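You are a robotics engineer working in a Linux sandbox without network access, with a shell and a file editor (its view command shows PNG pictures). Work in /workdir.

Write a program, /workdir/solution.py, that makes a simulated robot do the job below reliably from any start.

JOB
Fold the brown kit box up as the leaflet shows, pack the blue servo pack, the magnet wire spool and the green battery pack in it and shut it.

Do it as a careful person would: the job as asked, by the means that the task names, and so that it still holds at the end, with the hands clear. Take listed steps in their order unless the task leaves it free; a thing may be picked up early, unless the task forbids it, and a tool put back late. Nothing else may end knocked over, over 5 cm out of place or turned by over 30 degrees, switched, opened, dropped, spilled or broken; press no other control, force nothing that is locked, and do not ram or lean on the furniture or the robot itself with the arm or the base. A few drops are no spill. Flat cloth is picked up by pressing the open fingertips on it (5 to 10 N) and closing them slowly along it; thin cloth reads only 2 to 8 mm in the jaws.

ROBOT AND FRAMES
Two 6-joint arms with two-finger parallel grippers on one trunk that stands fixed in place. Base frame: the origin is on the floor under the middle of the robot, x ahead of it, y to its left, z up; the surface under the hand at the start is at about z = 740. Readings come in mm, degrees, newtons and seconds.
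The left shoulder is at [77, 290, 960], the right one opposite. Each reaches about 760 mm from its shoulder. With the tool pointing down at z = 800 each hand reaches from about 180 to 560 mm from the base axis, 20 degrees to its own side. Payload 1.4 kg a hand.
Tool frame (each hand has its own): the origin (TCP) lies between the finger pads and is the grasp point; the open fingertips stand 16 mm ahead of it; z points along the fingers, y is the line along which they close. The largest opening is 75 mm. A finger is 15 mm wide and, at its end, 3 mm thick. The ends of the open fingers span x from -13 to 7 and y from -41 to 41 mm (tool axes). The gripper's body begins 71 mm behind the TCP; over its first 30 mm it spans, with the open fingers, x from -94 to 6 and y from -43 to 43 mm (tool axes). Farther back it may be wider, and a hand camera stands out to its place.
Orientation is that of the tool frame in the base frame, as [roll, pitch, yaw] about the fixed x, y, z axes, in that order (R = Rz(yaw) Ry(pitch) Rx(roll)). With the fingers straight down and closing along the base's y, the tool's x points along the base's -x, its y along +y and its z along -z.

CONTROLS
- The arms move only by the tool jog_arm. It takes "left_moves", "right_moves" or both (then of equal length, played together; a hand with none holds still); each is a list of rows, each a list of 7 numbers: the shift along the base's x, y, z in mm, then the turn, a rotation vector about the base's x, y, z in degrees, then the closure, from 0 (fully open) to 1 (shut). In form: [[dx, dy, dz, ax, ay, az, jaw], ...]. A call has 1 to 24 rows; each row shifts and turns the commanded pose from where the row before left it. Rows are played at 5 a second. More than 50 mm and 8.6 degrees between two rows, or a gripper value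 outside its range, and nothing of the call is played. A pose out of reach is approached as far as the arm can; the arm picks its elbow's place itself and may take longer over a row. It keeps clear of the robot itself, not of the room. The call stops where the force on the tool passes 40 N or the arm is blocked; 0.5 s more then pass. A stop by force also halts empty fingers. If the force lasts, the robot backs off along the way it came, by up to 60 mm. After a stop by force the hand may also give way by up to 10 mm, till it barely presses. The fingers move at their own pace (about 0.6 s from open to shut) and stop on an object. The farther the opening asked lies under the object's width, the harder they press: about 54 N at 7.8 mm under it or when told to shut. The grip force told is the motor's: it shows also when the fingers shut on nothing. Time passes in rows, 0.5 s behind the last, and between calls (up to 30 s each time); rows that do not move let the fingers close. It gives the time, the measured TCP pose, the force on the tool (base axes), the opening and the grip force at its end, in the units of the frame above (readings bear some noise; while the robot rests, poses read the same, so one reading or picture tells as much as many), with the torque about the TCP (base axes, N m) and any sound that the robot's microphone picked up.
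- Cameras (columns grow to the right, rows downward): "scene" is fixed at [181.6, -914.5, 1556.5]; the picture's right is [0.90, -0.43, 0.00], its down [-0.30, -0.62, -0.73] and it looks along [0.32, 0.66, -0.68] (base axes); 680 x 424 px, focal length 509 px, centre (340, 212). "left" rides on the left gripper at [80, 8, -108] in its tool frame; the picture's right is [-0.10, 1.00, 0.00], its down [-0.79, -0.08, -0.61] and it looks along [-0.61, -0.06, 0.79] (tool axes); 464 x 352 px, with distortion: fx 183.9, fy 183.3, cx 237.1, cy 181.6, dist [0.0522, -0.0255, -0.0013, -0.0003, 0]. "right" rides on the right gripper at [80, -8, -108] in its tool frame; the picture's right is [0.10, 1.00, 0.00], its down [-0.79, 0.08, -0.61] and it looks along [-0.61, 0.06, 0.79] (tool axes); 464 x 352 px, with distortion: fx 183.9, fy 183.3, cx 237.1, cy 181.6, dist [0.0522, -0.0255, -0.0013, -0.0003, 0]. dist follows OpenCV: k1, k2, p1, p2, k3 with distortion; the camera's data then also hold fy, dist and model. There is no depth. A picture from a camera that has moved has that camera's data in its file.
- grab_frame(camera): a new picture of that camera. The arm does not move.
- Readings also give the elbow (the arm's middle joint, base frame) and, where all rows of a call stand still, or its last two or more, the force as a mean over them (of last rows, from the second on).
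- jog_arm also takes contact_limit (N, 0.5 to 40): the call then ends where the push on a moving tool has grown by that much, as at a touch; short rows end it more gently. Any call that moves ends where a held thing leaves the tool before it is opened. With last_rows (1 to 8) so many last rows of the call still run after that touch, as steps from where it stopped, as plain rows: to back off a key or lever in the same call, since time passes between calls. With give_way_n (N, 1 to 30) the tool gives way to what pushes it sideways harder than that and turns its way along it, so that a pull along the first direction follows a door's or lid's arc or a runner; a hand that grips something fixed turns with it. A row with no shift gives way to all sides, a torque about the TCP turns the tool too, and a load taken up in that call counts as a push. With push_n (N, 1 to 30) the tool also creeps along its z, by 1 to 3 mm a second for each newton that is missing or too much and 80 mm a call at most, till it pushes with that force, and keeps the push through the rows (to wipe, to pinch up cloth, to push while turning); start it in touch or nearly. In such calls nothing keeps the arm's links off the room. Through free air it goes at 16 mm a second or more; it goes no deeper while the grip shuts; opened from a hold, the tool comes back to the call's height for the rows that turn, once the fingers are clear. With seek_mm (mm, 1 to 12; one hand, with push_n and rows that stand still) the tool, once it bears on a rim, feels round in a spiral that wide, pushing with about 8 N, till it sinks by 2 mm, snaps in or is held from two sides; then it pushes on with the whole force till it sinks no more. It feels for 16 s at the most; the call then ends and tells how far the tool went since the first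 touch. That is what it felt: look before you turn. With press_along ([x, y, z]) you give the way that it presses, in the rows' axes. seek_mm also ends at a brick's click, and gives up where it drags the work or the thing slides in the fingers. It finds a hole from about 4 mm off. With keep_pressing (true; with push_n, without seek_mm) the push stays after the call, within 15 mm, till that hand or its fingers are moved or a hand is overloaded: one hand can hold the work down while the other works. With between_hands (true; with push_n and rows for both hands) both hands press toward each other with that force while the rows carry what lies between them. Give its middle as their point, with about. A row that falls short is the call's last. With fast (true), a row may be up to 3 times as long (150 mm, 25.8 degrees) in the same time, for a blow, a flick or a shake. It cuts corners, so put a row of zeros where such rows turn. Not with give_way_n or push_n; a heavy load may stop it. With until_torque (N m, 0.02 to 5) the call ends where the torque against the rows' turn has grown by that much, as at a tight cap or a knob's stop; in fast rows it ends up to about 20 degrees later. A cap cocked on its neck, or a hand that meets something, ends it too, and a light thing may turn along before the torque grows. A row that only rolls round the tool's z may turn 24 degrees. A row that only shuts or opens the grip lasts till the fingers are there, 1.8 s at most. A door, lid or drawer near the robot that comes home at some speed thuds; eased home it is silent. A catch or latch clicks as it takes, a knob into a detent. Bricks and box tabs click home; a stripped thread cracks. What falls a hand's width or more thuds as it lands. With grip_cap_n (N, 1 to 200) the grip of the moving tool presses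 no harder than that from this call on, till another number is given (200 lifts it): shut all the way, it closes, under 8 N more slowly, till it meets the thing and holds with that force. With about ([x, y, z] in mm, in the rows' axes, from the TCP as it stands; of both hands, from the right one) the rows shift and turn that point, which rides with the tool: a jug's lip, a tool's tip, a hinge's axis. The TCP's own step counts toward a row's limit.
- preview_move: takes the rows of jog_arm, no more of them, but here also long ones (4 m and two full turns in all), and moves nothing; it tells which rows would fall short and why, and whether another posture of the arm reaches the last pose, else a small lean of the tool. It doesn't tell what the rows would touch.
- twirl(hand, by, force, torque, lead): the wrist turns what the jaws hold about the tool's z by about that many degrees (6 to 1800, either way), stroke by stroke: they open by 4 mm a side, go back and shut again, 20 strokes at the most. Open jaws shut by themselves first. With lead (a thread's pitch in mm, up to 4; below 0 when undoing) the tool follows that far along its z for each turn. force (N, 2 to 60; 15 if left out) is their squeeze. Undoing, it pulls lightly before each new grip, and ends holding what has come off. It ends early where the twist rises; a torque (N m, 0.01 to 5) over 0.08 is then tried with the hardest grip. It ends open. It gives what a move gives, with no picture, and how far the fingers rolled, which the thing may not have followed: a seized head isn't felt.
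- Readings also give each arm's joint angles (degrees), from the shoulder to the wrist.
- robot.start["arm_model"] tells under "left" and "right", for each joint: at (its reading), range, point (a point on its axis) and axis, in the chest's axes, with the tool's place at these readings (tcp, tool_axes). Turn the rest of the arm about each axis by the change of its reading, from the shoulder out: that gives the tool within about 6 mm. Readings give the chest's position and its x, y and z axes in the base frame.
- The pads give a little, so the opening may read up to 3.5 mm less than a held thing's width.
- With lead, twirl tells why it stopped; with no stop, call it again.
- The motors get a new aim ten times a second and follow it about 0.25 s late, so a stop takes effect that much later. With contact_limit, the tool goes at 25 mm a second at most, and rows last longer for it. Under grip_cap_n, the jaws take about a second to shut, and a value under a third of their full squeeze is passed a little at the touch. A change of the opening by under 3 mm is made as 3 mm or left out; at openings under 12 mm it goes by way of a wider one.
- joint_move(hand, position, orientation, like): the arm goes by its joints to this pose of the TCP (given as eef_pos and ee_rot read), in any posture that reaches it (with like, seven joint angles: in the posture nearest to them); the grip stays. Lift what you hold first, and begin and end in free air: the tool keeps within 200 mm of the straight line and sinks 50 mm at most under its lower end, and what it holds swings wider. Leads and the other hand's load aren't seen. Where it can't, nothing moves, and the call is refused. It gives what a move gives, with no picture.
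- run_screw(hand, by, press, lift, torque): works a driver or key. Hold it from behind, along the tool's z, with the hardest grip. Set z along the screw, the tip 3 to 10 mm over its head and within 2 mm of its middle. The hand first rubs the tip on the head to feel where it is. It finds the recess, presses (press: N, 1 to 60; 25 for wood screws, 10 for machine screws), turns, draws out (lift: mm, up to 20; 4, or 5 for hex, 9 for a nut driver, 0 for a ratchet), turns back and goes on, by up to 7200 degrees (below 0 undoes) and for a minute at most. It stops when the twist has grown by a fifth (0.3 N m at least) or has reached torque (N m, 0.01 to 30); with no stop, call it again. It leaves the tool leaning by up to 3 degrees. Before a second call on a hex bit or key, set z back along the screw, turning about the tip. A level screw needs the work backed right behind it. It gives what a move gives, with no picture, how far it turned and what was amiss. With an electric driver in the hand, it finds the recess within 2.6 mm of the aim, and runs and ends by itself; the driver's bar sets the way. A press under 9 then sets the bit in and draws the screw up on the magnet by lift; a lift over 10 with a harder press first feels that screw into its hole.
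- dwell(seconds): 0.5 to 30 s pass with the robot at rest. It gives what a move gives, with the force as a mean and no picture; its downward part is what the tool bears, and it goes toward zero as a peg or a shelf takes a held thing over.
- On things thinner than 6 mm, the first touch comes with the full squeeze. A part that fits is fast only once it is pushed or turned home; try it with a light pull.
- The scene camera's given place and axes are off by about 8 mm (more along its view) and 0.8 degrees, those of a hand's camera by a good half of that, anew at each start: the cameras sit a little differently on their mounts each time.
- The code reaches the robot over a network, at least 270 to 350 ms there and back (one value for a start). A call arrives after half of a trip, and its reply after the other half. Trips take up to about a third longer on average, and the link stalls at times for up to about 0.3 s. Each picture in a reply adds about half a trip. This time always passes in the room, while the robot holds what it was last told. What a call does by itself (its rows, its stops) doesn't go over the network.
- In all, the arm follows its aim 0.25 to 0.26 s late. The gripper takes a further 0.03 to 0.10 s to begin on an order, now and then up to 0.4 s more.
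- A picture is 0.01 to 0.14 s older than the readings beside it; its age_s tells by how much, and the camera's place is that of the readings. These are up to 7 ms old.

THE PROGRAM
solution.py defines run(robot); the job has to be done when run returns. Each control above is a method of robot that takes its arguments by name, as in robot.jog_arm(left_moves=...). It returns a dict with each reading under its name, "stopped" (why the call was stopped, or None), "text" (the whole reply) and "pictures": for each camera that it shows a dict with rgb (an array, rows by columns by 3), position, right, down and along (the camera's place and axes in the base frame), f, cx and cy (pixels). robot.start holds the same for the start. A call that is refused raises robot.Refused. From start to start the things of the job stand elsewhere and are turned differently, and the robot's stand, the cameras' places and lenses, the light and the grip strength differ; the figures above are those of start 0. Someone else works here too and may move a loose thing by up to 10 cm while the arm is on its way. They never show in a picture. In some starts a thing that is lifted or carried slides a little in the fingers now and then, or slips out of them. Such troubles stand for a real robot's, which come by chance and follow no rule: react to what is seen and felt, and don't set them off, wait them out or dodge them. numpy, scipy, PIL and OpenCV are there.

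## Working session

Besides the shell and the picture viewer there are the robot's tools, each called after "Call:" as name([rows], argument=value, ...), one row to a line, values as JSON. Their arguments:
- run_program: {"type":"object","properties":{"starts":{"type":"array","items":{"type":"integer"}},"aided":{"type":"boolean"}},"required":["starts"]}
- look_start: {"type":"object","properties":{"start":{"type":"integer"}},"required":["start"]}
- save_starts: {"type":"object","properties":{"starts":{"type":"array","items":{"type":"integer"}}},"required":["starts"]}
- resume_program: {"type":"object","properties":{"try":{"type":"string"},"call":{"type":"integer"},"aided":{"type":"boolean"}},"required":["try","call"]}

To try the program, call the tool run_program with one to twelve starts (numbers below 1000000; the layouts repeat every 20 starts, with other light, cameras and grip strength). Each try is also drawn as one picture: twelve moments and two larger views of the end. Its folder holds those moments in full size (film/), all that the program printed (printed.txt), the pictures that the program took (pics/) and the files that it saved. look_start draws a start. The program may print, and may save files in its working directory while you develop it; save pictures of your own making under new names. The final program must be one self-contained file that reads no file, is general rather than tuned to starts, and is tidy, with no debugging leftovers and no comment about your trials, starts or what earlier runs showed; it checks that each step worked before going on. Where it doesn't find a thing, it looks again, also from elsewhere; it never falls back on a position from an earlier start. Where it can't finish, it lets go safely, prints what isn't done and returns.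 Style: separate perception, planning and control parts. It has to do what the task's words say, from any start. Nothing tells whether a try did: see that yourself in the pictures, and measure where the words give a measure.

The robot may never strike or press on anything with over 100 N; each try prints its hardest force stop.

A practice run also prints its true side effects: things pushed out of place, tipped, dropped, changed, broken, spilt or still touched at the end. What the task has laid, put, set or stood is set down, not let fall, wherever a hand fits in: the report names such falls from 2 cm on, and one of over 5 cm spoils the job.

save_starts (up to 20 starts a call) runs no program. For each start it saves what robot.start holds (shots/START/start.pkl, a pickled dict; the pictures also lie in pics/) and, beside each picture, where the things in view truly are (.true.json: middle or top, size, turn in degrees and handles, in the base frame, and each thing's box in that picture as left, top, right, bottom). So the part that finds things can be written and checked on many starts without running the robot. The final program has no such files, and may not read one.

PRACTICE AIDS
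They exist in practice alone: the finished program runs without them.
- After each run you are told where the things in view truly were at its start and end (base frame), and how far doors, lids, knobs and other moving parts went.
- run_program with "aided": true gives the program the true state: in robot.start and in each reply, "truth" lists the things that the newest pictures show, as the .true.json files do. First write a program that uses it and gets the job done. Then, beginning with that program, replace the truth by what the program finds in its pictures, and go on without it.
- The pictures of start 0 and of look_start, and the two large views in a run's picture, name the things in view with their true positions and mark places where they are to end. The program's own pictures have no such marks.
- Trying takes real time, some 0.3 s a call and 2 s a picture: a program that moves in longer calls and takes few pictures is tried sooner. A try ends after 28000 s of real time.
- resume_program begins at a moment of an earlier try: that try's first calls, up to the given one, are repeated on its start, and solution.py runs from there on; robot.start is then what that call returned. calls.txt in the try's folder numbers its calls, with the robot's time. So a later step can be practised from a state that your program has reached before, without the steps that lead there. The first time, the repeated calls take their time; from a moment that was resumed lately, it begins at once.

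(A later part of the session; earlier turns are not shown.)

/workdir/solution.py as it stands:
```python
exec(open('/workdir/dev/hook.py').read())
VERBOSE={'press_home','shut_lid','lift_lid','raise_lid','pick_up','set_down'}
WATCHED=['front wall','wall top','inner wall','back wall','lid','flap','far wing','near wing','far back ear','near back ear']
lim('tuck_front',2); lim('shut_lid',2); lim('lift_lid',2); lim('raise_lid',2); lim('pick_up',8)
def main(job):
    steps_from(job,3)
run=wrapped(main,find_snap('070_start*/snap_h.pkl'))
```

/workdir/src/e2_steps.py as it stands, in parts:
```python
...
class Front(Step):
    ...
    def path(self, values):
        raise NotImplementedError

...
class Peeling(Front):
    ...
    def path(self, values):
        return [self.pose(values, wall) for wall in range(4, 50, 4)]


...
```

```bash
cd /workdir; cp runs/070_start12/snap_h.pkl runs/071_start12/ 2>/dev/null; ls runs/071_start12 runs/071_start12/film; python dev/rp.py 71 12 484 504 bw,lid,flap,fwg,nwg,fbe,nbe | cut -c1-240; python dev/rp.py 71 12 248 300 bw,lid,flap | cut -c1-200
```

```text
runs/071_start12:
base.txt
calls.txt
film
film.png
log.pkl
out.txt
pics
printed.txt
snap_3.pkl
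snap_4.pkl
snap_5.pkl
snap_6.pkl
snap_7.pkl
snap_8.pkl
snap_9.pkl
snap_h.pkl
snapfrom.txt
solution.py

runs/071_start12/film:
00_384s.png
01_431s.png
02_480s.png
03_561s.png
04_624s.png
05_696s.png
06_772s.png
07_856s.png
08_951s.png
09_1113s.png
10_1236s.png
11_1300s.png
484 r n11 [41 -12 69][-1 -12 70] z[-0 -0] w42/41 G0 F[0 0 -2] (307,2,23) fbe=85 bw=35 nbe=86 fwg=97  
486 r n18 [-42 -254 124][-40 -194 169] z[1 37] w75/75 G0 F[3 -2 0] (307,2,23) flap=42 lid=3 nwg=97 fwg=97 bw=34 nbe=86 fbe=85  
488 r n24 [-31 -44 136][-31 24 163] z[2 22] w73/72 G7 F[-0 -1 4] (298,29,21) flap=46 lid=19 nwg=97 fwg=97 bw=90 nbe=90 fbe=90  row 24 (right hand): the held thing left the tool
489 r n1 [-31 -40 133][-31 28 162] z[2 23] w74/72 G17 F[1 -2 19] (298,29,21) flap=41 lid=20 nwg=97 fwg=97 bw=90 nbe=90  
490 r n4 [-32 -54 135][-32 10 170] z[3 29] w73/70 G22 F[1 -5 25] (298,30,21) flap=46 lid=12 nwg=97 fwg=97 bw=91 nbe=90 fbe=90  
491 r n4 [-32 -39 131][-32 29 152] z[2 17] w72/70 G13 F[-1 -2 20] (298,30,21) flap=50 lid=22 nwg=97 fwg=97 bw=90 nbe=90  
492 r n4 [-33 -54 107][-33 11 103] z[1 -3] w66/65 G0 F[1 1 4] (297,31,21) lid=22 nwg=97 flap=73 fwg=97 bw=88 nbe=90 fbe=90  row 4 (right hand): the held thing left the tool;
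493 r n1 [-34 -51 105][-34 14 101] z[1 -3] w66/65 G0 F[3 0 10] (297,31,21) lid=22 nwg=97 flap=72 fwg=97 bw=90 nbe=90 fbe=90  
494 r n4 [-33 -43 101][-34 16 87] z[1 -13] w60/60 G9 F[-0 -2 10] (296,32,21) lid=30 nwg=97 flap=74 fwg=97 bw=90 nbe=90  
495 r n4 [-34 -51 95][-34 0 73] z[-0 -23] w56/55 G10 F[-2 -5 8] (296,31,22) lid=58 nwg=97 flap=77 fwg=97 nbe=88 bw=71 fbe=88  
496 r n4 [-35 -58 101][-36 -13 76] z[-0 -29] w52/51 G1 F[1 1 3] (296,32,22) lid=58 nwg=97 flap=84 nbe=89 bw=68 fwg=97 fbe=88  row 4 (right hand): the held thing left the tool;
497 r n1 [-35 -55 97][-35 -9 73] z[-0 -28] w52/51 G2 F[0 -2 8] (296,32,22) lid=58 nwg=97 flap=84 nbe=89 bw=68 fwg=97 fbe=88  
498 r n4 [-33 -57 96][-33 -15 75] z[0 -26] w47/47 G4 F[4 5 16] (292,32,24) lid=58 nwg=97 flap=83 nbe=88 bw=67 fwg=97 fbe=88  
499 r n4 [-33 -68 93][-33 -24 76] z[1 -22] w47/45 G14 F[4 1 19] (291,32,24) lid=65 nwg=97 flap=83 nbe=87 bw=55 fwg=97 fbe=88  
500 r n10 [-33 -104 55][-41 -42 54] z[0 -1] w62/60 G13 F[3 -3 24] (282,76,14) lid=109 nwg=107 nbe=113 flap=76 bw=-0 fbe=120 fwg=104  
501 r n4 [-33 -103 54][-41 -42 53] z[0 -1] w62/60 G12 F[1 -5 26] (282,76,14) lid=109 nwg=107 nbe=113 flap=76 bw=-0 fbe=120 fwg=104  
502 r n8 [-36 -111 87][-43 -52 93] z[-1 6] w59/60 G1 F[2 -0 -3] (280,121,14) lid=75 nwg=97 flap=73 nbe=86 bw=24 fwg=98 fbe=85  row 6 (right hand): the held thing left the tool;
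503 r n3 [-39 -110 104][-46 -52 111] z[-2 6] w59/60 G0 F[0 -1 -2] (280,121,14) lid=73 flap=54 nwg=97 nbe=86 fwg=98 bw=25 fbe=85  
248 l n17 [-81 226 170][-82 301 169] z[0 -0] w75/75 G0 F[3 0 0] (359,79,-1) flap=0 lid=-0  
249 r n8 [0 -296 99][1 -222 105] z[-0 5] w75/75 G0 F[-4 -2 -0] (359,79,-1) flap=0 lid=-0 bw=-0  
251 r n10 [-17 -317 5][-17 -254 10] z[-2 5] w63/62 G0 F[-1 -0 3] (359,79,-1) flap=0 lid=-0 bw=-0  
252 r n5 [-17 -309 3][-15 -262 10] z[-1 9] w48/49 G0 F[-2 -1 2] (358,99,0) flap=-0 lid=0 bw=-0  
253 r n9 [-8 -277 26][-4 -245 5] z[-0 -34] w38/37 G0 F[-3 -4 9] (359,101,0) flap=0 lid=-0 bw=-0  
254 r n13 [-8 -329 94][-7 -265 104] z[1 8] w64/64 G0 F[-1 0 -2] (359,100,0) flap=0 lid=0 bw=-0  
256 r n12 [-68 -222 147][-3 -187 154] z[4 3] w74/75 G0 F[4 1 -1] (359,100,0) lid=0 flap=0 bw=-0  
258 r n5 [-34 -302 124][31 -266 130] z[4 1] w74/75 G0 F[0 1 2] (359,100,0) flap=0 lid=0 bw=-0  
260 r n18 [20 -303 116][-43 -264 122] z[-5 0] w74/75 G0 F[-2 -2 -1] (359,100,0) flap=0 lid=0 bw=-0  
262 r n11 [-11 -309 87][-10 -235 90] z[-0 2] w74/75 G0 F[-0 1 1] (359,100,0) flap=0 lid=0 bw=-0  
264 r n10 [-28 -317 1][-27 -256 5] z[-2 4] w62/62 G0 F[1 2 9] (359,100,0) flap=0 lid=0 bw=-0  
265 r n5 [-29 -309 1][-28 -261 4] z[-2 3] w48/48 G2 F[-0 -4 8] (359,100,0) flap=0 lid=0 bw=-0  
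266 r n9 [-29 -290 27][-27 -262 5] z[-3 -39] w36/37 G0 F[-5 -5 10] (359,112,1) flap=1 lid=-0 bw=-0  
267 r n13 [-21 -325 79][-19 -262 86] z[-1 6] w64/64 G0 F[-0 1 -2] (359,112,1) flap=1 lid=-0 bw=-0  
269 r n12 [-77 -228 133][-11 -192 138] z[4 1] w75/75 G0 F[3 0 -1] (359,112,1) lid=-0 flap=1 bw=-0  
271 r n5 [-47 -300 114][19 -265 117] z[3 1] w75/75 G0 F[-0 -1 1] (359,112,1) flap=1 lid=-0 bw=-0  
273 r n18 [12 -309 109][-52 -270 115] z[-6 -0] w75/75 G0 F[-3 -2 0] (359,112,1) flap=1 lid=-0 bw=-0  
275 r n11 [-27 -316 75][-25 -241 76] z[-2 1] w75/75 G0 F[3 2 0] (359,112,1) flap=1 lid=-0 bw=-0  
277 r n10 [-39 -325 1][-37 -262 4] z[-2 2] w63/62 G0 F[1 2 9] (359,112,1) flap=1 lid=-0 bw=-0  
278 r n5 [-39 -308 1][-38 -259 4] z[-2 3] w49/42 G2 F[-1 -4 9] (359,112,1) flap=1 lid=0 bw=-0  
279 r n9 [-35 -294 26][-35 -270 5] z[-1 -40] w32/33 G0 F[-5 -5 12] (362,125,1) flap=0 lid=-0 bw=-0  
280 r n13 [-33 -324 74][-30 -266 77] z[-0 3] w58/58 G0 F[-0 0 -2] (362,121,2) flap=0 lid=-0 bw=0  
282 r n12 [-81 -233 125][-16 -197 129] z[4 -0] w75/75 G0 F[4 2 -1] (362,121,2) lid=-0 flap=0 bw=0  
284 r n5 [-54 -307 108][12 -272 109] z[2 -1] w75/75 G0 F[-4 -0 1] (362,121,2) flap=0 lid=-0 bw=0  
286 r n16 [-27 -321 78][-25 -246 79] z[1 1] w75/75 G0 F[-4 -1 0] (362,121,2) flap=0 lid=-0 bw=0  
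288 r n10 [-41 -323 0][-39 -260 3] z[1 2] w63/62 G0 F[3 1 13] (362,121,2) flap=0 lid=-0 bw=-0  
289 r n10 [-40 -318 1][-38 -256 3] z[1 2] w62/62 G0 F[3 -1 12] (362,122,2) flap=0 lid=-0 bw=-0  
290 r n5 [-40 -306 0][-38 -254 3] z[1 3] w53/46 G15 F[3 -6 12] (362,120,2) flap=0 lid=0 bw=-0  
291 r n9 [-33 -283 29][-34 -257 5] z[1 -43] w35/35 G0 F[-3 -3 14] (359,122,2) flap=18 lid=-0 bw=-0  
292 r n13 [-29 -314 70][-27 -252 73] z[1 2] w62/62 G0 F[0 1 -2] (359,122,2) flap=18 lid=0 bw=-0  
294 r n5 [-8 -323 107][-31 -252 109] z[-3 0] w75/75 G0 F[-5 -2 0] (359,122,2) flap=18 lid=0 bw=-0  
296 r n7 [15 -307 108][-49 -268 111] z[-4 -2] w75/75 G0 F[1 -0 -1] (359,122,2) flap=18 lid=0 bw=-0  
298 r n11 [-34 -321 66][-34 -247 65] z[-0 -1] w75/75 G0 F[4 3 -1] (359,122,2) flap=18 lid=0 bw=-0  
300 r n10 [-35 -325 1][-33 -250 3] z[2 2] w75/75 G0 F[2 1 10] (359,122,2) flap=18 lid=-0 bw=-0  
```

View /workdir/runs/071_start12/film.png

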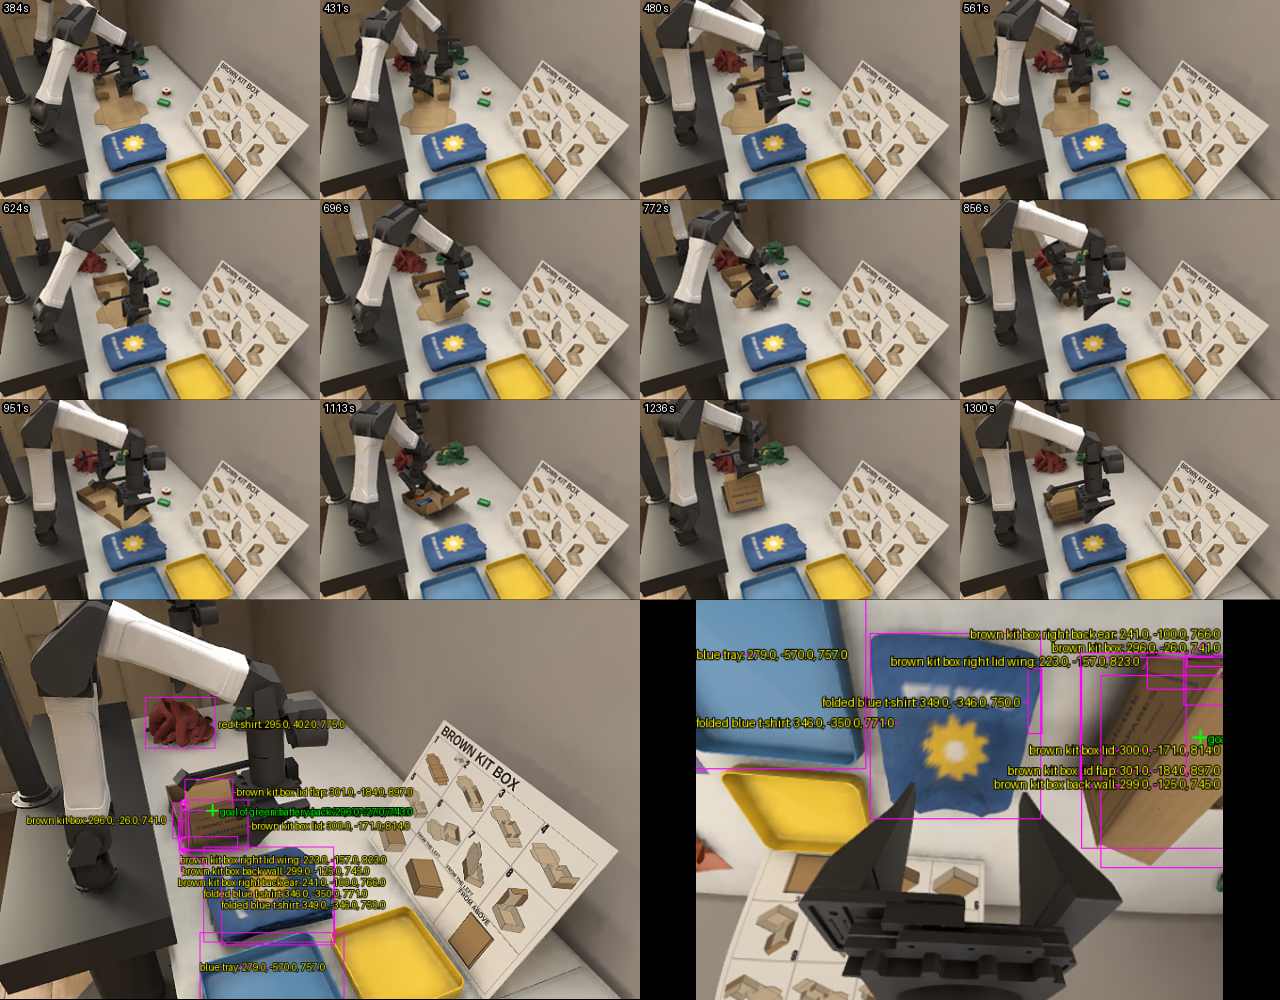

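```bash
cd /workdir; awk -F/ '$1>=241 && $1<=345' runs/071_start12/out.txt | cut -c1-170
```

```text
241/564 == snapshot 3
241/564 station (345,53,-18) -> (355,78,-1) -3>24 2s
244/576  see l m0.97/122 (345,50,-18) z+3 T(353,55,-17) 
244/576 TOW  l ['far side', (90.0), 180] -0 0 room 24
247/586  see l m0.95/122 (353,76,-2) z+3 T(359,79,-1) 
250/593  see r m1.00/95 (348,73,-2) z-0 T(359,79,-1) 
250/593 PINCH_UP flap r 0 -0 0 room 24
251/597   plant want 12 aim 12 got 15 n1 F[-1. -0.  3.]
255/605  see r m1.00/85 (349,92,-1) z+1 T(359,100,0) flap 1/0(10)
257/609  see r m0.99/85 (350,96,-1) z-1 T(359,100,0) flap 2/0(5)
259/612  see r m1.00/58 (351,93,-1) z-1 T(359,100,0) flap 2/0(4)
261/617  see r m1.00/76 (346,94,-1) z-1 T(359,100,0) flap 0/0(4)
263/621  see r m1.00/87 (350,93,-1) z+0 T(359,100,0) 
263/621 PINCH_UP flap r 0 1 0 room 24
264/624   plant want 12 aim 12 got 14 n1 F[1. 2. 9.]
268/632  see r m1.00/86 (350,104,-1) z+2 T(359,112,1) flap 3/1(9)
270/637  see r m1.00/83 (351,107,-0) z-1 T(359,112,1) flap 3/1(5)
272/639  see r m1.00/60 (351,105,-1) z-1 T(359,112,1) flap 3/1(4)
274/644  see r m1.00/65 (347,106,-0) z-1 T(359,112,1) flap 1/1(4)
276/648  see r m1.00/89 (351,104,-1) z+1 T(359,112,1) 
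276/648 PINCH_UP flap r 0 -1 2 room 24
277/652   plant want 12 aim 12 got 8 n1 F[1. 2. 9.]
281/660  see r m1.00/86 (353,113,0) z+1 T(362,121,2) flap 2/0(9)
283/664  see r m1.00/81 (353,117,0) z-0 T(362,121,2) flap 2/0(5)
285/667  see r m1.00/60 (353,115,0) z+0 T(362,121,2) flap 2/0(4)
287/672  see r m1.00/80 (351,116,1) z+0 T(362,121,2) 
287/672 PINCH_UP flap r 0 -3 4 room 24
289/678   plant want 12 aim 17 got 12 n2 F[ 3. -0. 12.]
293/686  see r m1.00/83 (350,114,1) z+2 T(359,122,2) flap 15/18(6)
295/689  see r m0.99/112 (347,115,1) z-1 T(359,122,2) flap 16/18(4)
297/692  see r m1.00/66 (347,116,1) z+0 T(359,122,2) flap 16/18(3)
299/696  see r m1.00/91 (351,114,1) z+2 T(359,122,2) 
299/696 PINCH_UP flap r 0 -5 3 room 24
301/702   plant want 28 aim 33 got 26 n2 F[ 2.  1. 11.]
305/710  see r m1.00/77 (345,138,4) z+2 T(353,146,5) flap 23/26(4)
307/713  see r m0.99/111 (342,141,4) z-0 T(353,146,5) flap 23/26(3)
309/716  see r m1.00/81 (344,140,4) z+2 T(353,146,5) 
309/716 PINCH_UP flap r 0 -17 6 room 24
311/722   plant want 29 aim 39 got 27 n2 F[ 3.  1. 12.]
315/730  see r m1.00/75 (339,166,6) z+2 T(345,172,7) flap 28/32(4)
317/732  see r m1.00/76 (337,168,6) z+2 T(345,172,7) 
317/732 PINCH_UP flap r 0 -19 10 room 24
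319/739   plant want 31 aim 40 got 28 n2 F[ 3.  1. 11.]
323/746  see r m1.00/75 (331,195,8) z+2 T(336,200,10) flap 30/33(3)
325/749  see r m1.00/72 (329,196,8) z+3 T(336,200,10) 
325/749 PINCH_UP flap r 0 -14 16 room 23
327/755   plant want 31 aim 40 got 28 n2 F[ 3.  1. 12.]
331/763  see r m1.00/66 (322,221,10) z+3 T(326,226,12) flap 32/34(3)
333/766  see r m1.00/65 (320,222,11) z+3 T(326,226,12) 
333/766 PINCH_UP flap r 0 -7 20 room 22
335/772   plant want 32 aim 40 got 29 n2 F[ 2.  2. 13.]
339/779  see r m1.00/66 (318,231,11) z+3 T(321,235,13) flap 38/41(3)
342/788  see l m1.00/53 (315,227,12) z+1 T(321,235,13) 
342/788 PINCH_UP near wing l 0 -7 10 room 24
343/792   plant want 12 aim 12 got 11 n1 F[ 2.  0. 19.]
```

```bash
cd /workdir; cat src/b_kin.py; cat src/e1_room.py
```

```text
# =====================================================================================================
# The arms: kinematics, compliance and the room they take up.  All of it works on stacks of poses.
# =====================================================================================================

HANDS = ("left", "right")
SHOULDER = {"left": vec(60, 300, 960), "right": vec(60, -300, 960)}
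WRIST_TO_TCP = vec(44, 0, 166.25)
UPPER_ARM, FOREARM, WRIST_LINK = vec(0, 0, 264), vec(-60, 0, 245), vec(0, 0, 74)
JOINT_LOW, JOINT_HIGH = vec(-140, -88, 2, -88, -88, -118), vec(140, 118, 175, 88, 88, 118)
JOINT_STIFFNESS = vec(76, 76, 76, 13, 13, 10)       # N m / rad
JOINT_FRICTION = vec(0.25, 1.2, 0.8, 0.9, 0.55, 0.5)  # lag in degrees
FINGERTIP, HEEL = vec(4, 0, 16), vec(-93, 0, -60)
FULL_GAP = 75.0
SHELF_FRONT, SHELF_BOTTOM, SHELF_TOP = 160.0, 792.0, 864.0

# Balls that outline an arm: link (0 tool, 1 and 2 wrist, 3 forearm, 4 upper arm), centre in its axes, radius.
BALL_PAIRS = [(0, -5, 40, 29, 6), (0, 6, 51, -29, 6), (0, 1, 60, -66, 5), (0, -54, 55, -28, 3), (0, -95, 14, -101, 3),
              (0, -52, 63, -76, 3), (0, -91, 59, -59, 5), (0, -21, 30, -23, 6), (2, -84, 20, -4, 12),
              (2, -9, 19, -71, 29), (3, -15, 27, -12, 21), (3, 63, 21, -242, 37), (3, 15, 42, -215, 40)]
BALL_SINGLES = [(0, -16, 7, -115, 17), (0, -44, -2, -92, 10), (0, 95, 2, -125, 10), (0, 39, -4, -127, 4),
                (0, 90, -4, -107, 4), (0, -89, 8, -62, 8), (1, -3, 1, 12, 30), (1, -4, -1, -15, 29), (2, 11, 0, 32, 21),
                (2, -68, 0, 11, 29), (2, -67, -1, -21, 31), (2, 0, 0, -58, 46), (2, -39, 0, -29, 31),
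                (3, -13, 1, 6, 32), (3, -2, 0, -32, 43), (3, 0, 0, -89, 35), (3, 0, 0, -135, 32), (3, 0, 0, -185, 30),
                (4, 3, 0, -54, 45), (4, 2, 1, -110, 36)]
BALLS = np.vstack([BALL_PAIRS, np.multiply(BALL_PAIRS, [1, 1, -1, 1, 1]), BALL_SINGLES]).astype(float)
BEHIND_FINGERS = (BALLS[:, 0] > 0) | (BALLS[:, 3] < -50)
BALL_REACH = (BALLS[:, 4:] + BALLS[:, 4]).astype(np.float32)


class Chain:
    """The kinematics of one arm.  q are joint angles as the motors read them; the true ones differ by offsets."""

    def __init__(self, hand, offsets=0.0):
        self.hand, self.shoulder, self.offsets = hand, SHOULDER[hand], offsets

    def joints(self, position, axes):
        return self.solve(position, axes)[0]

    def solve(self, position, axes):
        """Joint angles for TCP poses, and roughly how many mm are left to the end of the arm's range."""
        wrist = position - apply(axes, WRIST_TO_TCP) - self.shoulder
        swing = heading(wrist)
        m = turn(Z, -swing) @ axes
        pitch = np.degrees(np.arctan2(m[..., 0, 2], m[..., 2, 2])) % 360
        r = norm(wrist[..., :2]) - 20 - WRIST_LINK[2] * sin(pitch)
        z = wrist[..., 2] - WRIST_LINK[2] * cos(pitch)
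        upper, fore = norm(UPPER_ARM), norm(FOREARM)
        bend = np.arccos(np.clip((r * r + z * z - upper ** 2 - fore ** 2) / (2 * upper * fore), -1, 1))
        lift = np.degrees(np.arctan2(r, z) - np.arctan2(fore * np.sin(bend), upper + fore * np.cos(bend)))
        elbow = np.degrees(bend + np.arctan2(-FOREARM[0], FOREARM[2]))
        q = np.stack([swing, lift, elbow, pitch - lift - elbow, -np.degrees(np.arcsin(np.clip(m[..., 1, 2], -1, 1))),
                      np.degrees(np.arctan2(m[..., 1, 0], m[..., 1, 1]))], -1) - self.offsets
        return q, np.minimum(upper + fore - np.hypot(r, z), joint_room(q))

    def links(self, q):
        """Places and axes of the six joints' links, from the shoulder out."""
        q = q + self.offsets
        axes = [turn(Z, q[..., 0])]
        for axis, k in ((Y, 1), (Y, 2), (Y, 3), (X, 4), (Z, 5)):
            axes.append(axes[-1] @ turn(axis, q[..., k]))
        places = [self.shoulder + 0 * q[..., :3]]
        for link, offset in zip(axes, (20 * X, UPPER_ARM, FOREARM, WRIST_LINK, ZERO)):
            places.append(places[-1] + apply(link, offset))
        return places, axes

    def tcp(self, q):
        places, axes = self.links(q)
        return places[5] + apply(axes[5], WRIST_TO_TCP), axes[5]

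    def deflection(self, q, point, force, torque=ZERO):
        """How far the joints' aim has to lie beyond q for the hand to push with this force at this place."""
        places, axes = self.links(q)
        torques = [np.sum(link[..., k] * (np.cross(point - place, force) + torque), -1)
                   for place, link, k in zip(places, axes, (2, 1, 1, 1, 0, 2))]
        return np.degrees(np.stack(torques, -1) / 1000 / JOINT_STIFFNESS)

    def balls(self, q):
        places, axes = self.links(q)
        origins = np.stack([places[5] + apply(axes[5], WRIST_TO_TCP), places[4], places[4], places[3], places[2]], -2)
        link = BALLS[:, 0].astype(int)
        return origins[..., link, :] + apply(np.stack(axes[:0:-1], -3)[..., link, :, :], BALLS[:, 1:4])


def joint_room(q):
    return 2 * np.minimum(q - JOINT_LOW, JOINT_HIGH - q).min(-1)


def read_pose(reading, hand):
    return vec(*reading[hand + "_eef_pos"]), Rotation.from_euler("xyz", reading[hand + "_ee_rot"], degrees=True).as_matrix()


def room_to_shelf(centres):
    ahead = np.maximum(centres[..., 0] - SHELF_FRONT, -20)
    beside = np.maximum(centres[..., 2] - SHELF_TOP, SHELF_BOTTOM - centres[..., 2])
    gap = np.where(beside > 0, np.hypot(np.maximum(ahead, 0), beside), np.maximum(ahead, beside))
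    return (gap - BALLS[:, 4]).min(-1)


def room_between(a, b):
    """Between the balls of two arms; their last centimetre counts threefold."""
    a, b = ((centres - SHOULDER["left"]).astype(np.float32) for centres in (a, b))
    square = (a * a).sum(-1)[..., :, None] + (b * b).sum(-1)[..., None, :] - 2 * a @ np.swapaxes(b, -1, -2)
    gap = (np.sqrt(np.abs(square)) - BALL_REACH).min((-1, -2))
    return np.minimum(gap - 8, 3 * (gap - 10))


# =====================================================================================================
# Planning: room for the arms
# =====================================================================================================

HOVER = 72.0           # height at which a fingertip clears the walls
AMPLE_ROOM, FAIR_ROOM, LEAST_ROOM = 24.0, 10.0, -12.0
MOST_LEAD = 110.0      # the robot takes an aim much farther from the tool than this for a blocked arm
REST = {"left": (vec(290, 345, 925), tool_axes(0)), "right": (vec(290, -345, 925), tool_axes(0))}
NOTHING = np.zeros((0, 3))


def other_hand(hand):
    return "left" if hand == "right" else "right"


@dataclass
class Site:
    """The arms, the frame in which poses are given, and what is in the way."""
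    chains: dict
    frame: Frame
    slabs: list


@dataclass
class Pose:
    """A point of the hand at a place, where it pushes with a force.  load outlines a part between the jaws."""
    place: np.ndarray
    axes: np.ndarray
    point: np.ndarray
    gap: float = 0.0
    force: np.ndarray = None
    load: np.ndarray = None

    @property
    def push(self):
        return ZERO if self.force is None else self.force

    def raised(self, height):
        return Pose(self.place * vec(1, 1, 0) + height * Z, self.axes, self.point, self.gap)

    def backed(self, way):
        """Drawn back along the fingers."""
        return Pose(self.place - way * self.axes[..., 2], self.axes, self.point, self.gap)

    def tool(self, frame):
        """The TCP's pose in the base frame."""
        return frame.to_base(self.place - apply(self.axes, self.point)), frame.axes @ self.axes

    def moved(self, old, new):
        """This pose of the old frame, given in the new one."""
        return Pose(new.from_base(old.to_base(self.place)), turn(Z, old.yaw - new.yaw) @ self.axes, self.point, self.gap)


@dataclass
class Stance:
    """A hand, the values chosen for its step, the room that is left, and the balls that its arm passes through."""
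    hand: str
    values: tuple
    room: float
    balls: np.ndarray


class Step:
    """Something that a hand does.  poses(kind, *values) lists poses that it passes through; each value has a range
    (least, best, most, the room that it is worth to stay at the best)."""
    hands, kinds, ranges = HANDS, (0, 180), ()

    def poses(self, kind, *values):
        raise NotImplementedError

    def cost(self, values):
        low, best, high, worth = vec(*self.ranges).T
        return (worth * ((values - best) / np.maximum(high - best, best - low)) ** 2).sum(-1)


def finger_point(axes, direction, gap):
    """The tip (tool frame) of the finger that stands on this side of the hand."""
    side = np.sign(np.sum(axes[..., 1] * direction, -1))
    return FINGERTIP + side[..., None] * Y * gap / 2


def finger_outline(gap):
    """Points on the wedge-shaped fingers, in the tool frame; the first two are their tips."""
    return vec(*[FINGERTIP + side * (gap / 2 + 2) * Y for side in (-1, 1)],
               *[(7 - share * 1.15 * h, side * (gap / 2 + back * (3 + 0.36 * h)), 16 - h)
                 for h in (14, 28, 42, 56, 70, 85) for share in (0, 0.5, 1) for side in (-1, 1) for back in (0, 1)])


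def room_to_slabs(slabs, points, radii=0.0):
    return reduce(np.minimum, [(slab.room(points) - radii).min(-1) for slab in slabs], np.full(points.shape[:-2], 99.0))


def arm_clearance(slabs, position, axes, outline, balls):
    """How far an arm and the outline of its hand stay from the slabs and, but for the fingertips, from the table."""
    points = np.concatenate([position[..., None, :] + outline @ np.swapaxes(axes, -1, -2), balls[..., BEHIND_FINGERS, :]], -2)
    radii = np.r_[np.zeros(len(outline)), BALLS[BEHIND_FINGERS, 4]]
    return np.minimum(room_to_slabs(slabs, points, radii), (points[..., 2] - radii - TABLE_Z)[..., 2:].min(-1))


def assess(site, hand, pose):
    """The room that a pose leaves, and the balls that outline the arm as it is aimed and as it stands."""
    chain, (position, axes) = site.chains[hand], pose.tool(site.frame)
    q, reach = chain.solve(position, axes)
    aim = q + chain.deflection(q, site.frame.to_base(pose.place), apply(site.frame.axes, pose.push))
    balls = chain.balls(np.stack([aim, q]))
    clearance = arm_clearance(site.slabs, position, axes, finger_outline(pose.gap), balls[1])
    if pose.load is not None:
        clearance = np.minimum(clearance, room_to_slabs(site.slabs, site.frame.to_base(pose.load)))
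    lead = norm(chain.tcp(aim)[0] - position)
    rooms = [reach + 10, joint_room(aim), *room_to_shelf(balls), AMPLE_ROOM + (MOST_LEAD - 15 - lead) / 4, 12 + 2 * clearance]
    return np.min(rooms, 0), balls


def room_for(site, step, hand, kind, values, avoid=()):
    """The room that a step leaves for a stack of values; avoid lists the other arm's balls in its poses."""
    rooms, balls = zip(*[assess(site, hand, pose) for pose in step.poses(kind, *values.T)])
    rooms += tuple(room_between(own, other[:, None]).min(0) for own in balls for other in avoid)
    return np.minimum(reduce(np.minimum, rooms), AMPLE_ROOM)


def choose(site, step, hands=None, avoid=()):
    """The stance that suits a step best."""
    low, _, high, _ = vec(*step.ranges).T
    options = [(*search(lambda values: room_for(site, step, hand, kind, values, avoid) - step.cost(values), low, high, 20 + 20 * len(low)),
                hand, kind) for hand in hands or step.hands for kind in step.kinds]
    found, _, hand, kind = max(options, key=lambda option: option[1])
    values = (kind, *map(np.asarray, found))
    return Stance(hand, values, room_for(site, step, hand, kind, found[None], avoid)[0],
                  np.array([assess(site, hand, pose)[1] for pose in step.poses(*values)]))


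def rate_stations(site, steps, stations):
    """How well the worst of some steps could be done with the box at each station (x, y, yaw)."""
    site = Site(site.chains, station_frame(stations), site.slabs)
    merits = [np.full(len(stations), AMPLE_ROOM)]
    for step in steps:
        low, _, high, _ = vec(*step.ranges).T
        shares = np.stack([np.arange(12) / 11, (np.arange(12) * 0.382 + 0.5) % 1], -1)
        values = low + (high - low) * shares[:, ::-1][:, -len(low):]
        merits.append(np.max([room_for(site, step, hand, kind, values) - step.cost(values)
                              for hand in step.hands for kind in step.kinds], (0, 2)))
    return np.min(merits, 0)


def station_frame(stations):
    return Frame((stations * vec(1, 1, 0) + TABLE_Z * Z)[..., None, :], stations[..., 2:])


def choose_station(site, outline, steps, later=()):
    """A frame to which the box can be slid, with more room for steps and if it may be for later ones; None if
    it is best left where it is."""
    here = np.r_[site.frame.origin[:2], site.frame.yaw][None]

    def free(stations, count):
        path = site.frame.toward(station_frame(stations), vec(0, 0.25, 0.5, 0.75, 1)[:, None, None])
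        rooms = np.array([room_to_slabs([slab], path.to_base(outline)) for slab in site.slabs])
        return stations[((rooms.min(1) > np.minimum(rooms[:, 0], 2) - 3) & (rooms[:, -1] > 2)).all(0)][:count]

    def merit(stations):
        way = site.frame.apart(station_frame(stations))[:, 0]
        return rate_stations(site, steps, stations) + 0.3 * np.maximum(rate_stations(site, later, stations), -10) - way / 80

    if rate_stations(site, steps, here)[0] >= FAIR_ROOM:
        return None
    random = np.random.default_rng(0)
    stations = np.vstack([here, free(random.uniform((280, -130, -25), (440, 160, 35), (4000, 3)), 70)])
    best = stations[np.argsort(-merit(stations))[:5]]
    stations = np.vstack([here, best, free(best[random.integers(len(best), size=300)] + random.normal(size=(300, 3)) * (10, 14, 4), 45)])
    merits = merit(stations)
    x, y, yaw = stations[merits.argmax()]
    return Frame(vec(x, y, TABLE_Z), yaw) if merits.max() > merits[0] + 3 else None


def plan_route(site, hand, start, goal, other, outline):
    """Postures that lead from start to goal, over the slabs and around the other arm's balls; None if there are
    none.  outline holds the points of the fingers and of what they carry."""
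    chain, lifts = site.chains[hand], np.arange(0, 170, 12.0)
    rest = chain.joints(*REST[hand])
    routes = []
    for via in ([], [(start + goal + 2 * rest) / 4], [np.r_[(goal + rest)[:3] / 2, goal[3:]]], [rest]):
        corners = [start, *via, goal]
        position, axes = chain.tcp(np.vstack([np.linspace(a, b, 14, endpoint=False) for a, b in zip(corners, corners[1:])] + [goal]))
        way = np.r_[0, np.cumsum(norm(np.diff(position, axis=0)))]
        q, reach = chain.solve(position + scaled(Z, lifts)[:, None], axes)
        balls = chain.balls(q)
        clearance = arm_clearance(site.slabs, position + scaled(Z, lifts)[:, None], axes, outline, balls)
        wanted = 4 + 14 * ramp(np.minimum(way, way[-1] - way), 10, 70)
        rooms = np.min([reach + 18, room_between(balls, other), room_to_shelf(balls) + 4, 12 + 2 * (clearance - wanted)], 0)
        needed = lifts[np.minimum(rooms, 12).argmax(0)]
        lift = (needed - 0.8 * np.maximum(np.abs(way - way[:, None]) - 15, 0)).max(1)
        room = rooms[np.searchsorted(lifts, lift - 1), np.arange(len(way))][2:-2].min()
        routes.append((min(room, 12) - way[-1] / 300, room, np.vstack([chain.joints(position + scaled(Z, lift), axes), goal])))
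        if room >= 12:
            break
    _, room, route = max(routes, key=lambda option: option[0])
    return route if room > LEAST_ROOM else None


def viewpoints(site, hand, spot, other):
    """Poses from which a hand's camera can look at a spot."""
    poses = [Pose(spot * vec(1, 1, 0) + apply(turn(Z, yaw), vec(-back, 0, height)), tool_axes(yaw), FINGERTIP, FULL_GAP)
             for yaw in range(-140, 141, 40) for back, height in ((0, 105), (80, 125), (60, 205))]
    rated = [(pose, *assess(site, hand, pose)) for pose in poses]
    return [pose for pose, room, balls in rated if min(room - 8, room_between(balls[1], other) + 4) > FAIR_ROOM]
```

```bash
cd /workdir; cat > /tmp/q.py <<'EOF'
import sys; sys.path.insert(0,'/workdir/dev')
from data import *
log=pickle.load(open('/workdir/runs/071_start12/log.pkl','rb'))
for i,(k,kw,r) in enumerate(log):
    n=i+202
    if k in('jog_arm','joint_move') and (n<256 or 456<n<475):
        print(n,k[:3],'L' if kw.get('left_moves') else '','R' if kw.get('right_moves') else '',r['right_eef_pos'],r['right_contact_force'],(r.get('stopped') or '')[:150],[ (a[:30],str(v)[:200]) for a,v in r.items() if 'reach' in a or 'joints allow' in a])
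EOF
python /tmp/q.py | cut -c1-420
```

```text
203 jog L  [312.6, -345.7, 925.8] [1.7, -0.8, 0.2]  [('left joints allow a turn about', '[110.0, -140.0]')]
204 jog  R [307.4, -88.6, 826.7] [-0.7, -0.9, 2.2]  [('right joints allow a turn abou', '[70.0, -170.0]')]
206 jog  R [300.1, -93.8, 756.5] [1.4, 0.0, 19.2]  [('right joints allow a turn abou', '[70.0, -180.0]')]
207 jog L  [299.7, -93.4, 756.5] [1.9, -0.1, 18.6]  [('left joints allow a turn about', '[80.0, -150.0]')]
209 jog L  [299.7, -93.4, 756.5] [0.4, -1.4, 19.4]  [('left joints allow a turn about', '[90.0, -150.0]')]
210 jog L  [299.7, -93.4, 756.5] [1.3, -0.3, 19.3]  [('left joints allow a turn about', '[100.0, -150.0]')]
211 jog L  [299.7, -93.4, 756.5] [0.7, -0.7, 19.0]  [('left joints allow a turn about', '[100.0, -140.0]')]
212 jog L  [299.7, -93.4, 756.5] [0.6, -1.7, 18.6]  [('left joints allow a turn about', '[100.0, -140.0]')]
213 jog L  [299.7, -93.4, 756.5] [0.5, 0.7, 18.3]  [('left joints allow a turn about', '[100.0, -140.0]')]
214 jog L  [299.6, -93.4, 756.5] [-0.5, 0.8, 20.0]  [('left joints allow a turn about', '[100.0, -140.0]')]
215 jog L  [299.6, -93.4, 756.5] [-0.3, -1.3, 19.5]  [('left joints allow a turn about', '[110.0, -140.0]')]
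216 jog L  [299.6, -93.4, 756.5] [0.8, -0.2, 18.4]  [('left joints allow a turn about', '[110.0, -130.0]')]
217 jog L  [299.6, -93.4, 756.5] [0.9, -0.5, 19.3]  [('left joints allow a turn about', '[110.0, -130.0]')]
218 jog L  [299.6, -93.4, 756.5] [1.6, 0.1, 18.3]  [('left joints allow a turn about', '[120.0, -120.0]')]
219 jog L  [300.3, -92.9, 758.9] [-0.5, 0.4, 3.2] stopped in row 2 (left hand): the held thing left the tool; the commanded pose is now the measured one [('left joints allow a turn about', '[120.0, -120.0]')]
220 jog L  [300.2, -92.9, 759.0] [-0.2, -0.8, 2.9]  [('left joints allow a turn about', '[130.0, -120.0]')]
221 jog L  [300.2, -93.0, 759.0] [-0.2, 0.7, 2.6] stopped in row 2 (left hand): the held thing left the tool; the commanded pose is now the measured one [('left joints allow a turn about', '[130.0, -110.0]')]
222 jog L  [300.3, -93.3, 759.4] [0.1, 0.2, 2.6]  [('left joints allow a turn about', '[130.0, -110.0]')]
223 jog L  [300.4, -93.6, 759.7] [-0.1, -0.2, 1.2] stopped in row 2 (left hand): the held thing left the tool; the commanded pose is now the measured one [('left joints allow a turn about', '[130.0, -110.0]')]
224 jog L  [300.4, -93.6, 759.8] [0.2, 0.1, -0.1]  [('left joints allow a turn about', '[130.0, -110.0]')]
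225 jog L  [300.4, -93.7, 759.7] [0.4, -0.5, -0.6]  [('left joints allow a turn about', '[130.0, -110.0]')]
226 jog L  [300.4, -93.7, 759.8] [0.1, 0.4, -0.3]  [('left joints allow a turn about', '[130.0, -110.0]')]
227 jog L  [300.4, -93.7, 759.8] [-0.5, 1.1, 0.6]  [('left joints allow a turn about', '[130.0, -110.0]')]
228 jog L  [300.4, -93.7, 759.8] [0.4, -0.4, -0.7]  [('left joints allow a turn about', '[130.0, -110.0]')]
229 jog L  [300.4, -93.7, 759.8] [0.9, -0.3, 1.2]  [('left joints allow a turn about', '[130.0, -110.0]')]
230 jog L  [300.4, -93.6, 759.8] [0.7, 0.2, 0.1]  [('left joints allow a turn about', '[130.0, -110.0]')]
231 jog L  [300.4, -93.6, 759.8] [-0.2, -0.2, -0.8]  [('left joints allow a turn about', '[130.0, -110.0]')]
232 jog L  [300.3, -93.7, 759.8] [-0.3, -0.2, -0.4]  [('left joints allow a turn about', '[120.0, -120.0]')]
234 jog L  [300.3, -93.7, 759.8] [-0.6, -0.5, 0.5]  [('left joints allow a turn about', '[150.0, -90.0]')]
236 jog L  [300.3, -93.7, 759.8] [0.2, 0.1, 0.4]  [('left joints allow a turn about', '[110.0, -130.0]')]
238 jog L  [300.3, -93.7, 759.8] [0.1, 0.1, -0.6]  [('left joints allow a turn about', '[190.0, -50.0]')]
240 jog  R [322.4, -72.6, 861.5] [0.6, 0.0, -2.5]  [('right joints allow a turn abou', '[70.0, -170.0]')]
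241 jog  R [327.0, -328.8, 957.5] [0.0, 0.0, -2.4]  [('right joints allow a turn abou', '[140.0, -110.0]')]
242 jog L  [327.4, -328.9, 958.6] [-0.5, 0.6, -1.8]  [('left joints allow a turn about', '[90.0, -150.0]')]
243 jog L  [327.6, -329.0, 959.0] [-0.4, 0.2, -2.2]  [('left joints allow a turn about', '[50.0, -190.0]')]
245 jog L  [328.0, -329.0, 959.7] [0.2, 0.9, -1.3]  [('left joints allow a turn about', '[50.0, -190.0]')]
246 jog L  [328.2, -329.1, 960.1] [0.0, 0.7, -0.9]  [('left joints allow a turn about', '[60.0, -180.0]')]
248 jog L  [328.5, -329.0, 960.2] [0.8, 0.7, -0.6]  [('left joints allow a turn about', '[110.0, -130.0]')]
249 jog  R [376.8, -166.2, 856.3] [-3.8, -2.0, -0.1]  [('right joints allow a turn abou', '[100.0, -140.0]')]
251 jog  R [361.0, -193.6, 759.5] [-1.1, -0.1, 2.7]  [('right joints allow a turn abou', '[110.0, -130.0]')]
252 jog  R [365.4, -175.0, 759.7] [-2.2, -0.8, 1.8]  [('right joints allow a turn abou', '[100.0, -140.0]')]
253 jog  R [367.6, -131.7, 760.7] [-3.2, -3.9, 9.3]  [('right joints allow a turn abou', '[70.0, -170.0]')]
254 jog  R [374.5, -186.2, 854.0] [-1.1, 0.2, -1.9]  [('right joints allow a turn abou', '[110.0, -130.0]')]
457 jog L  [315.8, -331.7, 923.9] [2.7, 0.0, -1.1]  [('left joints allow a turn about', '[90.0, -160.0]')]
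458 jog L  [315.8, -331.7, 923.9] [2.8, 0.3, 0.2]  [('left joints allow a turn about', '[110.0, -130.0]')]
459 jog  R [592.7, -34.5, 850.4] [-0.9, -0.6, 1.0]  [('right joints allow a turn abou', '[110.0, -120.0]')]
461 jog  R [627.4, -9.1, 830.4] [-5.1, -3.0, 0.5]  [('right hand out of reach, appro', 'row 3 (row 3: the arm is stretched; short by 5.0 mm and 0.0 degrees)'), ('right joints allow a turn abou', '[20.0, -30.0]')]
462 jog  R [618.8, -13.8, 811.8] [-17.0, -8.7, 0.5]  [('right hand out of reach, appro', 'row 4 (row 4: the arm is stretched; short by 30.0 mm and 0.0 degrees)'), ('right joints allow a turn abou', '[110.0, -120.0]')]
463 jog  R [617.3, -14.6, 841.4] [-2.0, -2.3, -1.4]  [('right joints allow a turn abou', '[110.0, -120.0]')]
464 jog  R [297.5, 15.9, 843.9] [2.7, 3.6, -0.6]  [('right joints allow a turn abou', '[70.0, -170.0]')]
466 jog  R [597.5, -40.6, 839.2] [-7.3, -3.4, 0.9]  [('right joints allow a turn abou', '[120.0, -120.0]')]
468 jog  R [613.8, -31.4, 769.8] [0.4, -0.2, 2.2]  [('right joints allow a turn abou', '[120.0, -120.0]')]
469 jog  R [614.0, -30.6, 769.3] [0.1, 0.1, 4.0]  [('right joints allow a turn abou', '[120.0, -120.0]')]
470 jog  R [611.2, -32.5, 780.4] [-4.7, -2.1, -2.0]  [('right joints allow a turn abou', '[120.0, -120.0]')]
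471 jog  R [267.4, 24.0, 816.9] [2.5, 2.2, -2.3]  [('right joints allow a turn abou', '[200.0, -40.0]')]
473 jog  R [255.5, 39.8, 777.9] [-2.4, 0.5, 7.6]  [('right joints allow a turn abou', '[200.0, -40.0]')]
474 jog  R [262.1, 32.9, 831.9] [0.4, 0.3, -3.1]  [('right joints allow a turn abou', '[200.0, -40.0]')]
```

```bash
cd /workdir; grep -l -i "shut\|close" runs/0[2-5]*/solution.py | tr '\n' ' ' | cut -c1-1500; echo; for d in runs/0[3-5]*; do n=$(grep -c "" $d/printed.txt 2>/dev/null); echo -n "$(basename $d):$n "; done; ls o old dev; cat src/c_box.py
```

```text
030_start15:0 031_start15:0 032_start15:0 033_start15:0 034_start15:0 035_start15:0 036_start15:0 037_start15:0 038_start15:0 039_start15:0 040_start15:0 041_start15:0 042_start15:0 043_start15:0 044_start15:0 045_start15:0 046_start15:0 047_start15:0 048_start15:0 049_start15:0 050_start15:0 051_start15:0 052_start15:0 053_start15:0 054_start15:0 055_start15:0 056_start15:0 057_start15:0 058_start15:0 059_start1:0 059_start10:0 059_start12:0 059_start17:0 059_start18:0 059_start3:0 059_start6:0 059_start9:0 o

dev:
__pycache__
balls.pkl
blk.py
blk2.py
cal.pkl
cfit.py
cfit2.py
cfit3.py
cfit4.py
chk.py
cm.py
cmd.py
csamp.py
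csamp2.py
cval.py
data.py
dry.py
ed.py
fr.py
hook.py
kfit.py
kin0.py
kin1.py
kp.py
kp2.py
lay.py
lg.py
lv.py
p1.py
p2.py
pv.py
rp.py
rw.py
samp1.pkl
samp2.pkl
samp3.pkl
samp4.pkl
sheet.py
sol_fold.py
tips.py
tr.py
v0.py
v1.py
v2.py
v3.py
v4.py
v5.py
v6.py
w0.py
w1.py
w2.py
w3.py
w4.py
w5.py
x0.py
x1.py
x2.py
x3.py
y0.py
y1.py
y2.py
y3.py
y4.py
y5.py
y6.py
y7.py

old:
hook_ctx4.py
src10
src11
src12
src8
src9
src_ctx4


# =====================================================================================================
# The box: panels on creases.  A fold angle is 0 on the flat blank and 90 on the finished box.
# =====================================================================================================

CARD = 2.7
SLOT_Y, SLOT_ENDS = 68.0, (28.0, 64.0)


@dataclass(frozen=True)
class Panel:
    """hinge is a point of the crease to the parent, out leads from it into the panel; all on the flat blank."""
    parent: str
    hinge: tuple
    out: tuple
    outline: tuple


def strip(parent, start, end, half_width, half_end=None):
    """A panel across the blank."""
    half_end = half_end or half_width
    return Panel(parent, (0, start), (0, np.sign(end - start)), ((half_width, start), (half_end, end), (-half_end, end), (-half_width, start)))


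def side_panels(name, side):
    def panel(parent, hinge, out, *outline):
        return Panel(parent, (side * hinge[0], hinge[1]), (side * out[0], out[1]), tuple((side * x, y) for x, y in outline))

    wall = name + " side"
    return {wall: panel("floor", (84, 0), (1, 0), (84, -71.2), (133.4, -71.2), (133.4, 71.2), (84, 71.2)),
            name + " front ear": panel(wall, (0, 71.2), (0, 1), (87, 71.2), (131, 71.2), (131, 112), (120, 129.8), (87, 129.8)),
            name + " back ear": panel(wall, (0, -71.2), (0, -1), (87, -71.2), (131, -71.2), (131, -108), (120, -126.4), (87, -126.4)),
            name + " wing": panel("lid", (79.5, 0), (1, 0), (79.5, -128), (93, -135), (107, -151), (121, -176), (121, -240), (79.5, -256))}


PANELS = {"floor": strip(None, -74.5, 74.5, 84), "front wall": strip("floor", 74.5, 123.7, 84),
          "wall top": strip("front wall", 123.7, 130.3, 81), "inner wall": strip("wall top", 130.3, 176, 80.5, 79.5),
          "back wall": strip("floor", -74.5, -123.7, 84), "lid": strip("back wall", -123.7, -262.7, 79.5),
          "flap": strip("lid", -262.7, -302.7, 75, 63), **side_panels("far", 1), **side_panels("near", -1)}
PANEL_NAMES = list(PANELS)
PARENTS = [PANEL_NAMES.index(panel.parent or "floor") for panel in PANELS.values()]
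HINGES = vec(*[(*panel.hinge, 0) for panel in PANELS.values()])
HINGE_AXES = np.cross([(*panel.out, 0) for panel in PANELS.values()], Z)


def panel_numbers(*names):
    return [PANEL_NAMES.index(name) for name in names]


def carried_by(number):
    """A panel and all that hang on it."""
    return [number] + [k for child, parent in enumerate(PARENTS) if parent == number != child for k in carried_by(child)]


def panel_sides(panel):
    """Start, end and outward normal of each side of a panel."""
    corners = vec(*[(*corner, 0) for corner in panel.outline])
    for a, b in zip(corners, np.roll(corners, -1, 0)):
        normal = np.cross(b - a, Z) / norm(b - a)
        yield a, b, normal * np.sign(normal @ (a - corners.mean(0)))


PANEL_BOUNDS = vec(*[([(*normal[:2], -normal @ a) for a, _, normal in panel_sides(panel)] * 2)[:6] for panel in PANELS.values()])


class Rims:
    """Points along the sides of all panels, and on the slots in the floor and their ends.  crease is the panel
    whose fold a point lies on, or 0."""

    def __init__(self, step=7.0):
        sides = [(number, a + (b - a) * share, normal) for number, panel in enumerate(PANELS.values())
                 for a, b, normal in panel_sides(panel) if norm(b - a) > 10
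                 for share in np.linspace(0, 1, 2 * round(norm(b - a) / step) + 1)[1::2]]
        slots = [(0, vec(side * x, SLOT_Y, 1), Y) for side in (-1, 1) for x in np.linspace(*SLOT_ENDS, 7)[1:-1]]
        ends = [(0, vec(side * x, SLOT_Y, 1), side * way * X) for side in (-1, 1) for x, way in zip(SLOT_ENDS, (1, -1))]
        self.panel, self.place, self.normal = map(np.array, zip(*sides, *slots, *ends))
        self.along = np.cross(Z, self.normal)
        self.slot, self.slot_end = (np.repeat([0, 1, 2], [len(sides), len(slots), len(ends)]) == k for k in (1, 2))
        beyond = np.c_[(self.place + self.normal)[:, :2], np.ones(len(self.place))]
        inside = (np.einsum("pkj,nj->npk", PANEL_BOUNDS, beyond) < 0).all(-1)
        self.crease = np.where(inside.any(1), np.maximum(inside.argmax(1), self.panel), 0)


RIMS = Rims()


class Shape:
    """The box with its panels at given fold angles, in the box frame."""

    def __init__(self, angles):
        self.angles = angles
        self.axes, self.origins = turn(HINGE_AXES, angles), np.tile(CARD / 2 * Z, (len(PANELS), 1))
        for k, parent in list(enumerate(PARENTS))[1:]:
            self.axes[k] = self.axes[parent] @ self.axes[k]
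            self.origins[k] = self.origins[parent] + (self.axes[parent] - self.axes[k]) @ HINGES[k]

    def place(self, panels, flat):
        return self.origins[panels] + apply(self.axes[panels], flat)

    def rim_points(self):
        return self.place(RIMS.panel, RIMS.place)

    def first_hit(self, eye, points, skip):
        """How far behind each point its line of sight first meets a panel other than skip."""
        local_eye = apply(np.swapaxes(self.axes, 1, 2), eye - self.origins)
        rays = (points - eye) @ self.axes
        share = -local_eye[:, 2:] / (rays[..., 2] + 1e-9)
        hits = local_eye[:, None, :2] + share[..., None] * rays[..., :2]
        inside = (hits @ np.swapaxes(PANEL_BOUNDS[..., :2], 1, 2) + PANEL_BOUNDS[:, None, :, 2] < 0).all(-1) & (share > 0)
        inside[skip, np.arange(len(points))] = False
        return (np.where(inside, share, 99).min(0) - 1) * norm(points - eye)


@dataclass(frozen=True, eq=False)
class Part:
    """A thing to be packed: its length, width and height, the way that its hue leads off the table's (with the
    span from none to all of it), and its place and heading in the box."""
    name: str
    size: tuple
    hue: tuple
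    berth: Frame
    round: bool = False
    bevel: float = 0.0

    def outline(self):
        """Points round its foot, and their outward normals."""
        if self.round:
            normals = apply(turn(Z, np.arange(0, 360, 15.0)), X)
            return normals * self.size[0] / 2, normals
        sides = [(way * (normal + share * along), way * normal) for normal, along in ((X, Y), (Y, X)) for way in (-1, 1)
                 for share in np.linspace(-0.85, 0.85, 6)]
        places, normals = map(np.array, zip(*sides))
        return places * self.size / 2, normals

    def fits_at(self, place):
        """Whether it lies in the box at this place, clear of where the wings and the flap come down."""
        return (np.abs(place.to_base(self.outline()[0])[:, :2] + (0, 6)) < (78, 68)).all()

    def like(self, place, other):
        """The same place of the part, by the heading that is nearest to another's."""
        return Frame(place.origin, other.yaw + wrap(place.yaw - other.yaw, 180) * (not self.round))

    def span(self, facing):
        """Its width between jaws that are turned to it by this angle."""
        return self.size[0] if facing % 180 else self.size[1]


PARTS = [Part("blue servo pack", (66, 44, 24), ((-1, -0.3), 0.15, 0.55), Frame(vec(-30, -30, CARD), 0)),
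         Part("magnet wire spool", (48, 48, 23), ((1, 0), 0.6, 1.0), Frame(vec(-22, 28, CARD), 90), True),
         Part("green battery pack", (60, 32, 22), ((-0.2, 1), 0.1, 0.4), Frame(vec(40, 0, CARD), 90), bevel=1.5)]
```

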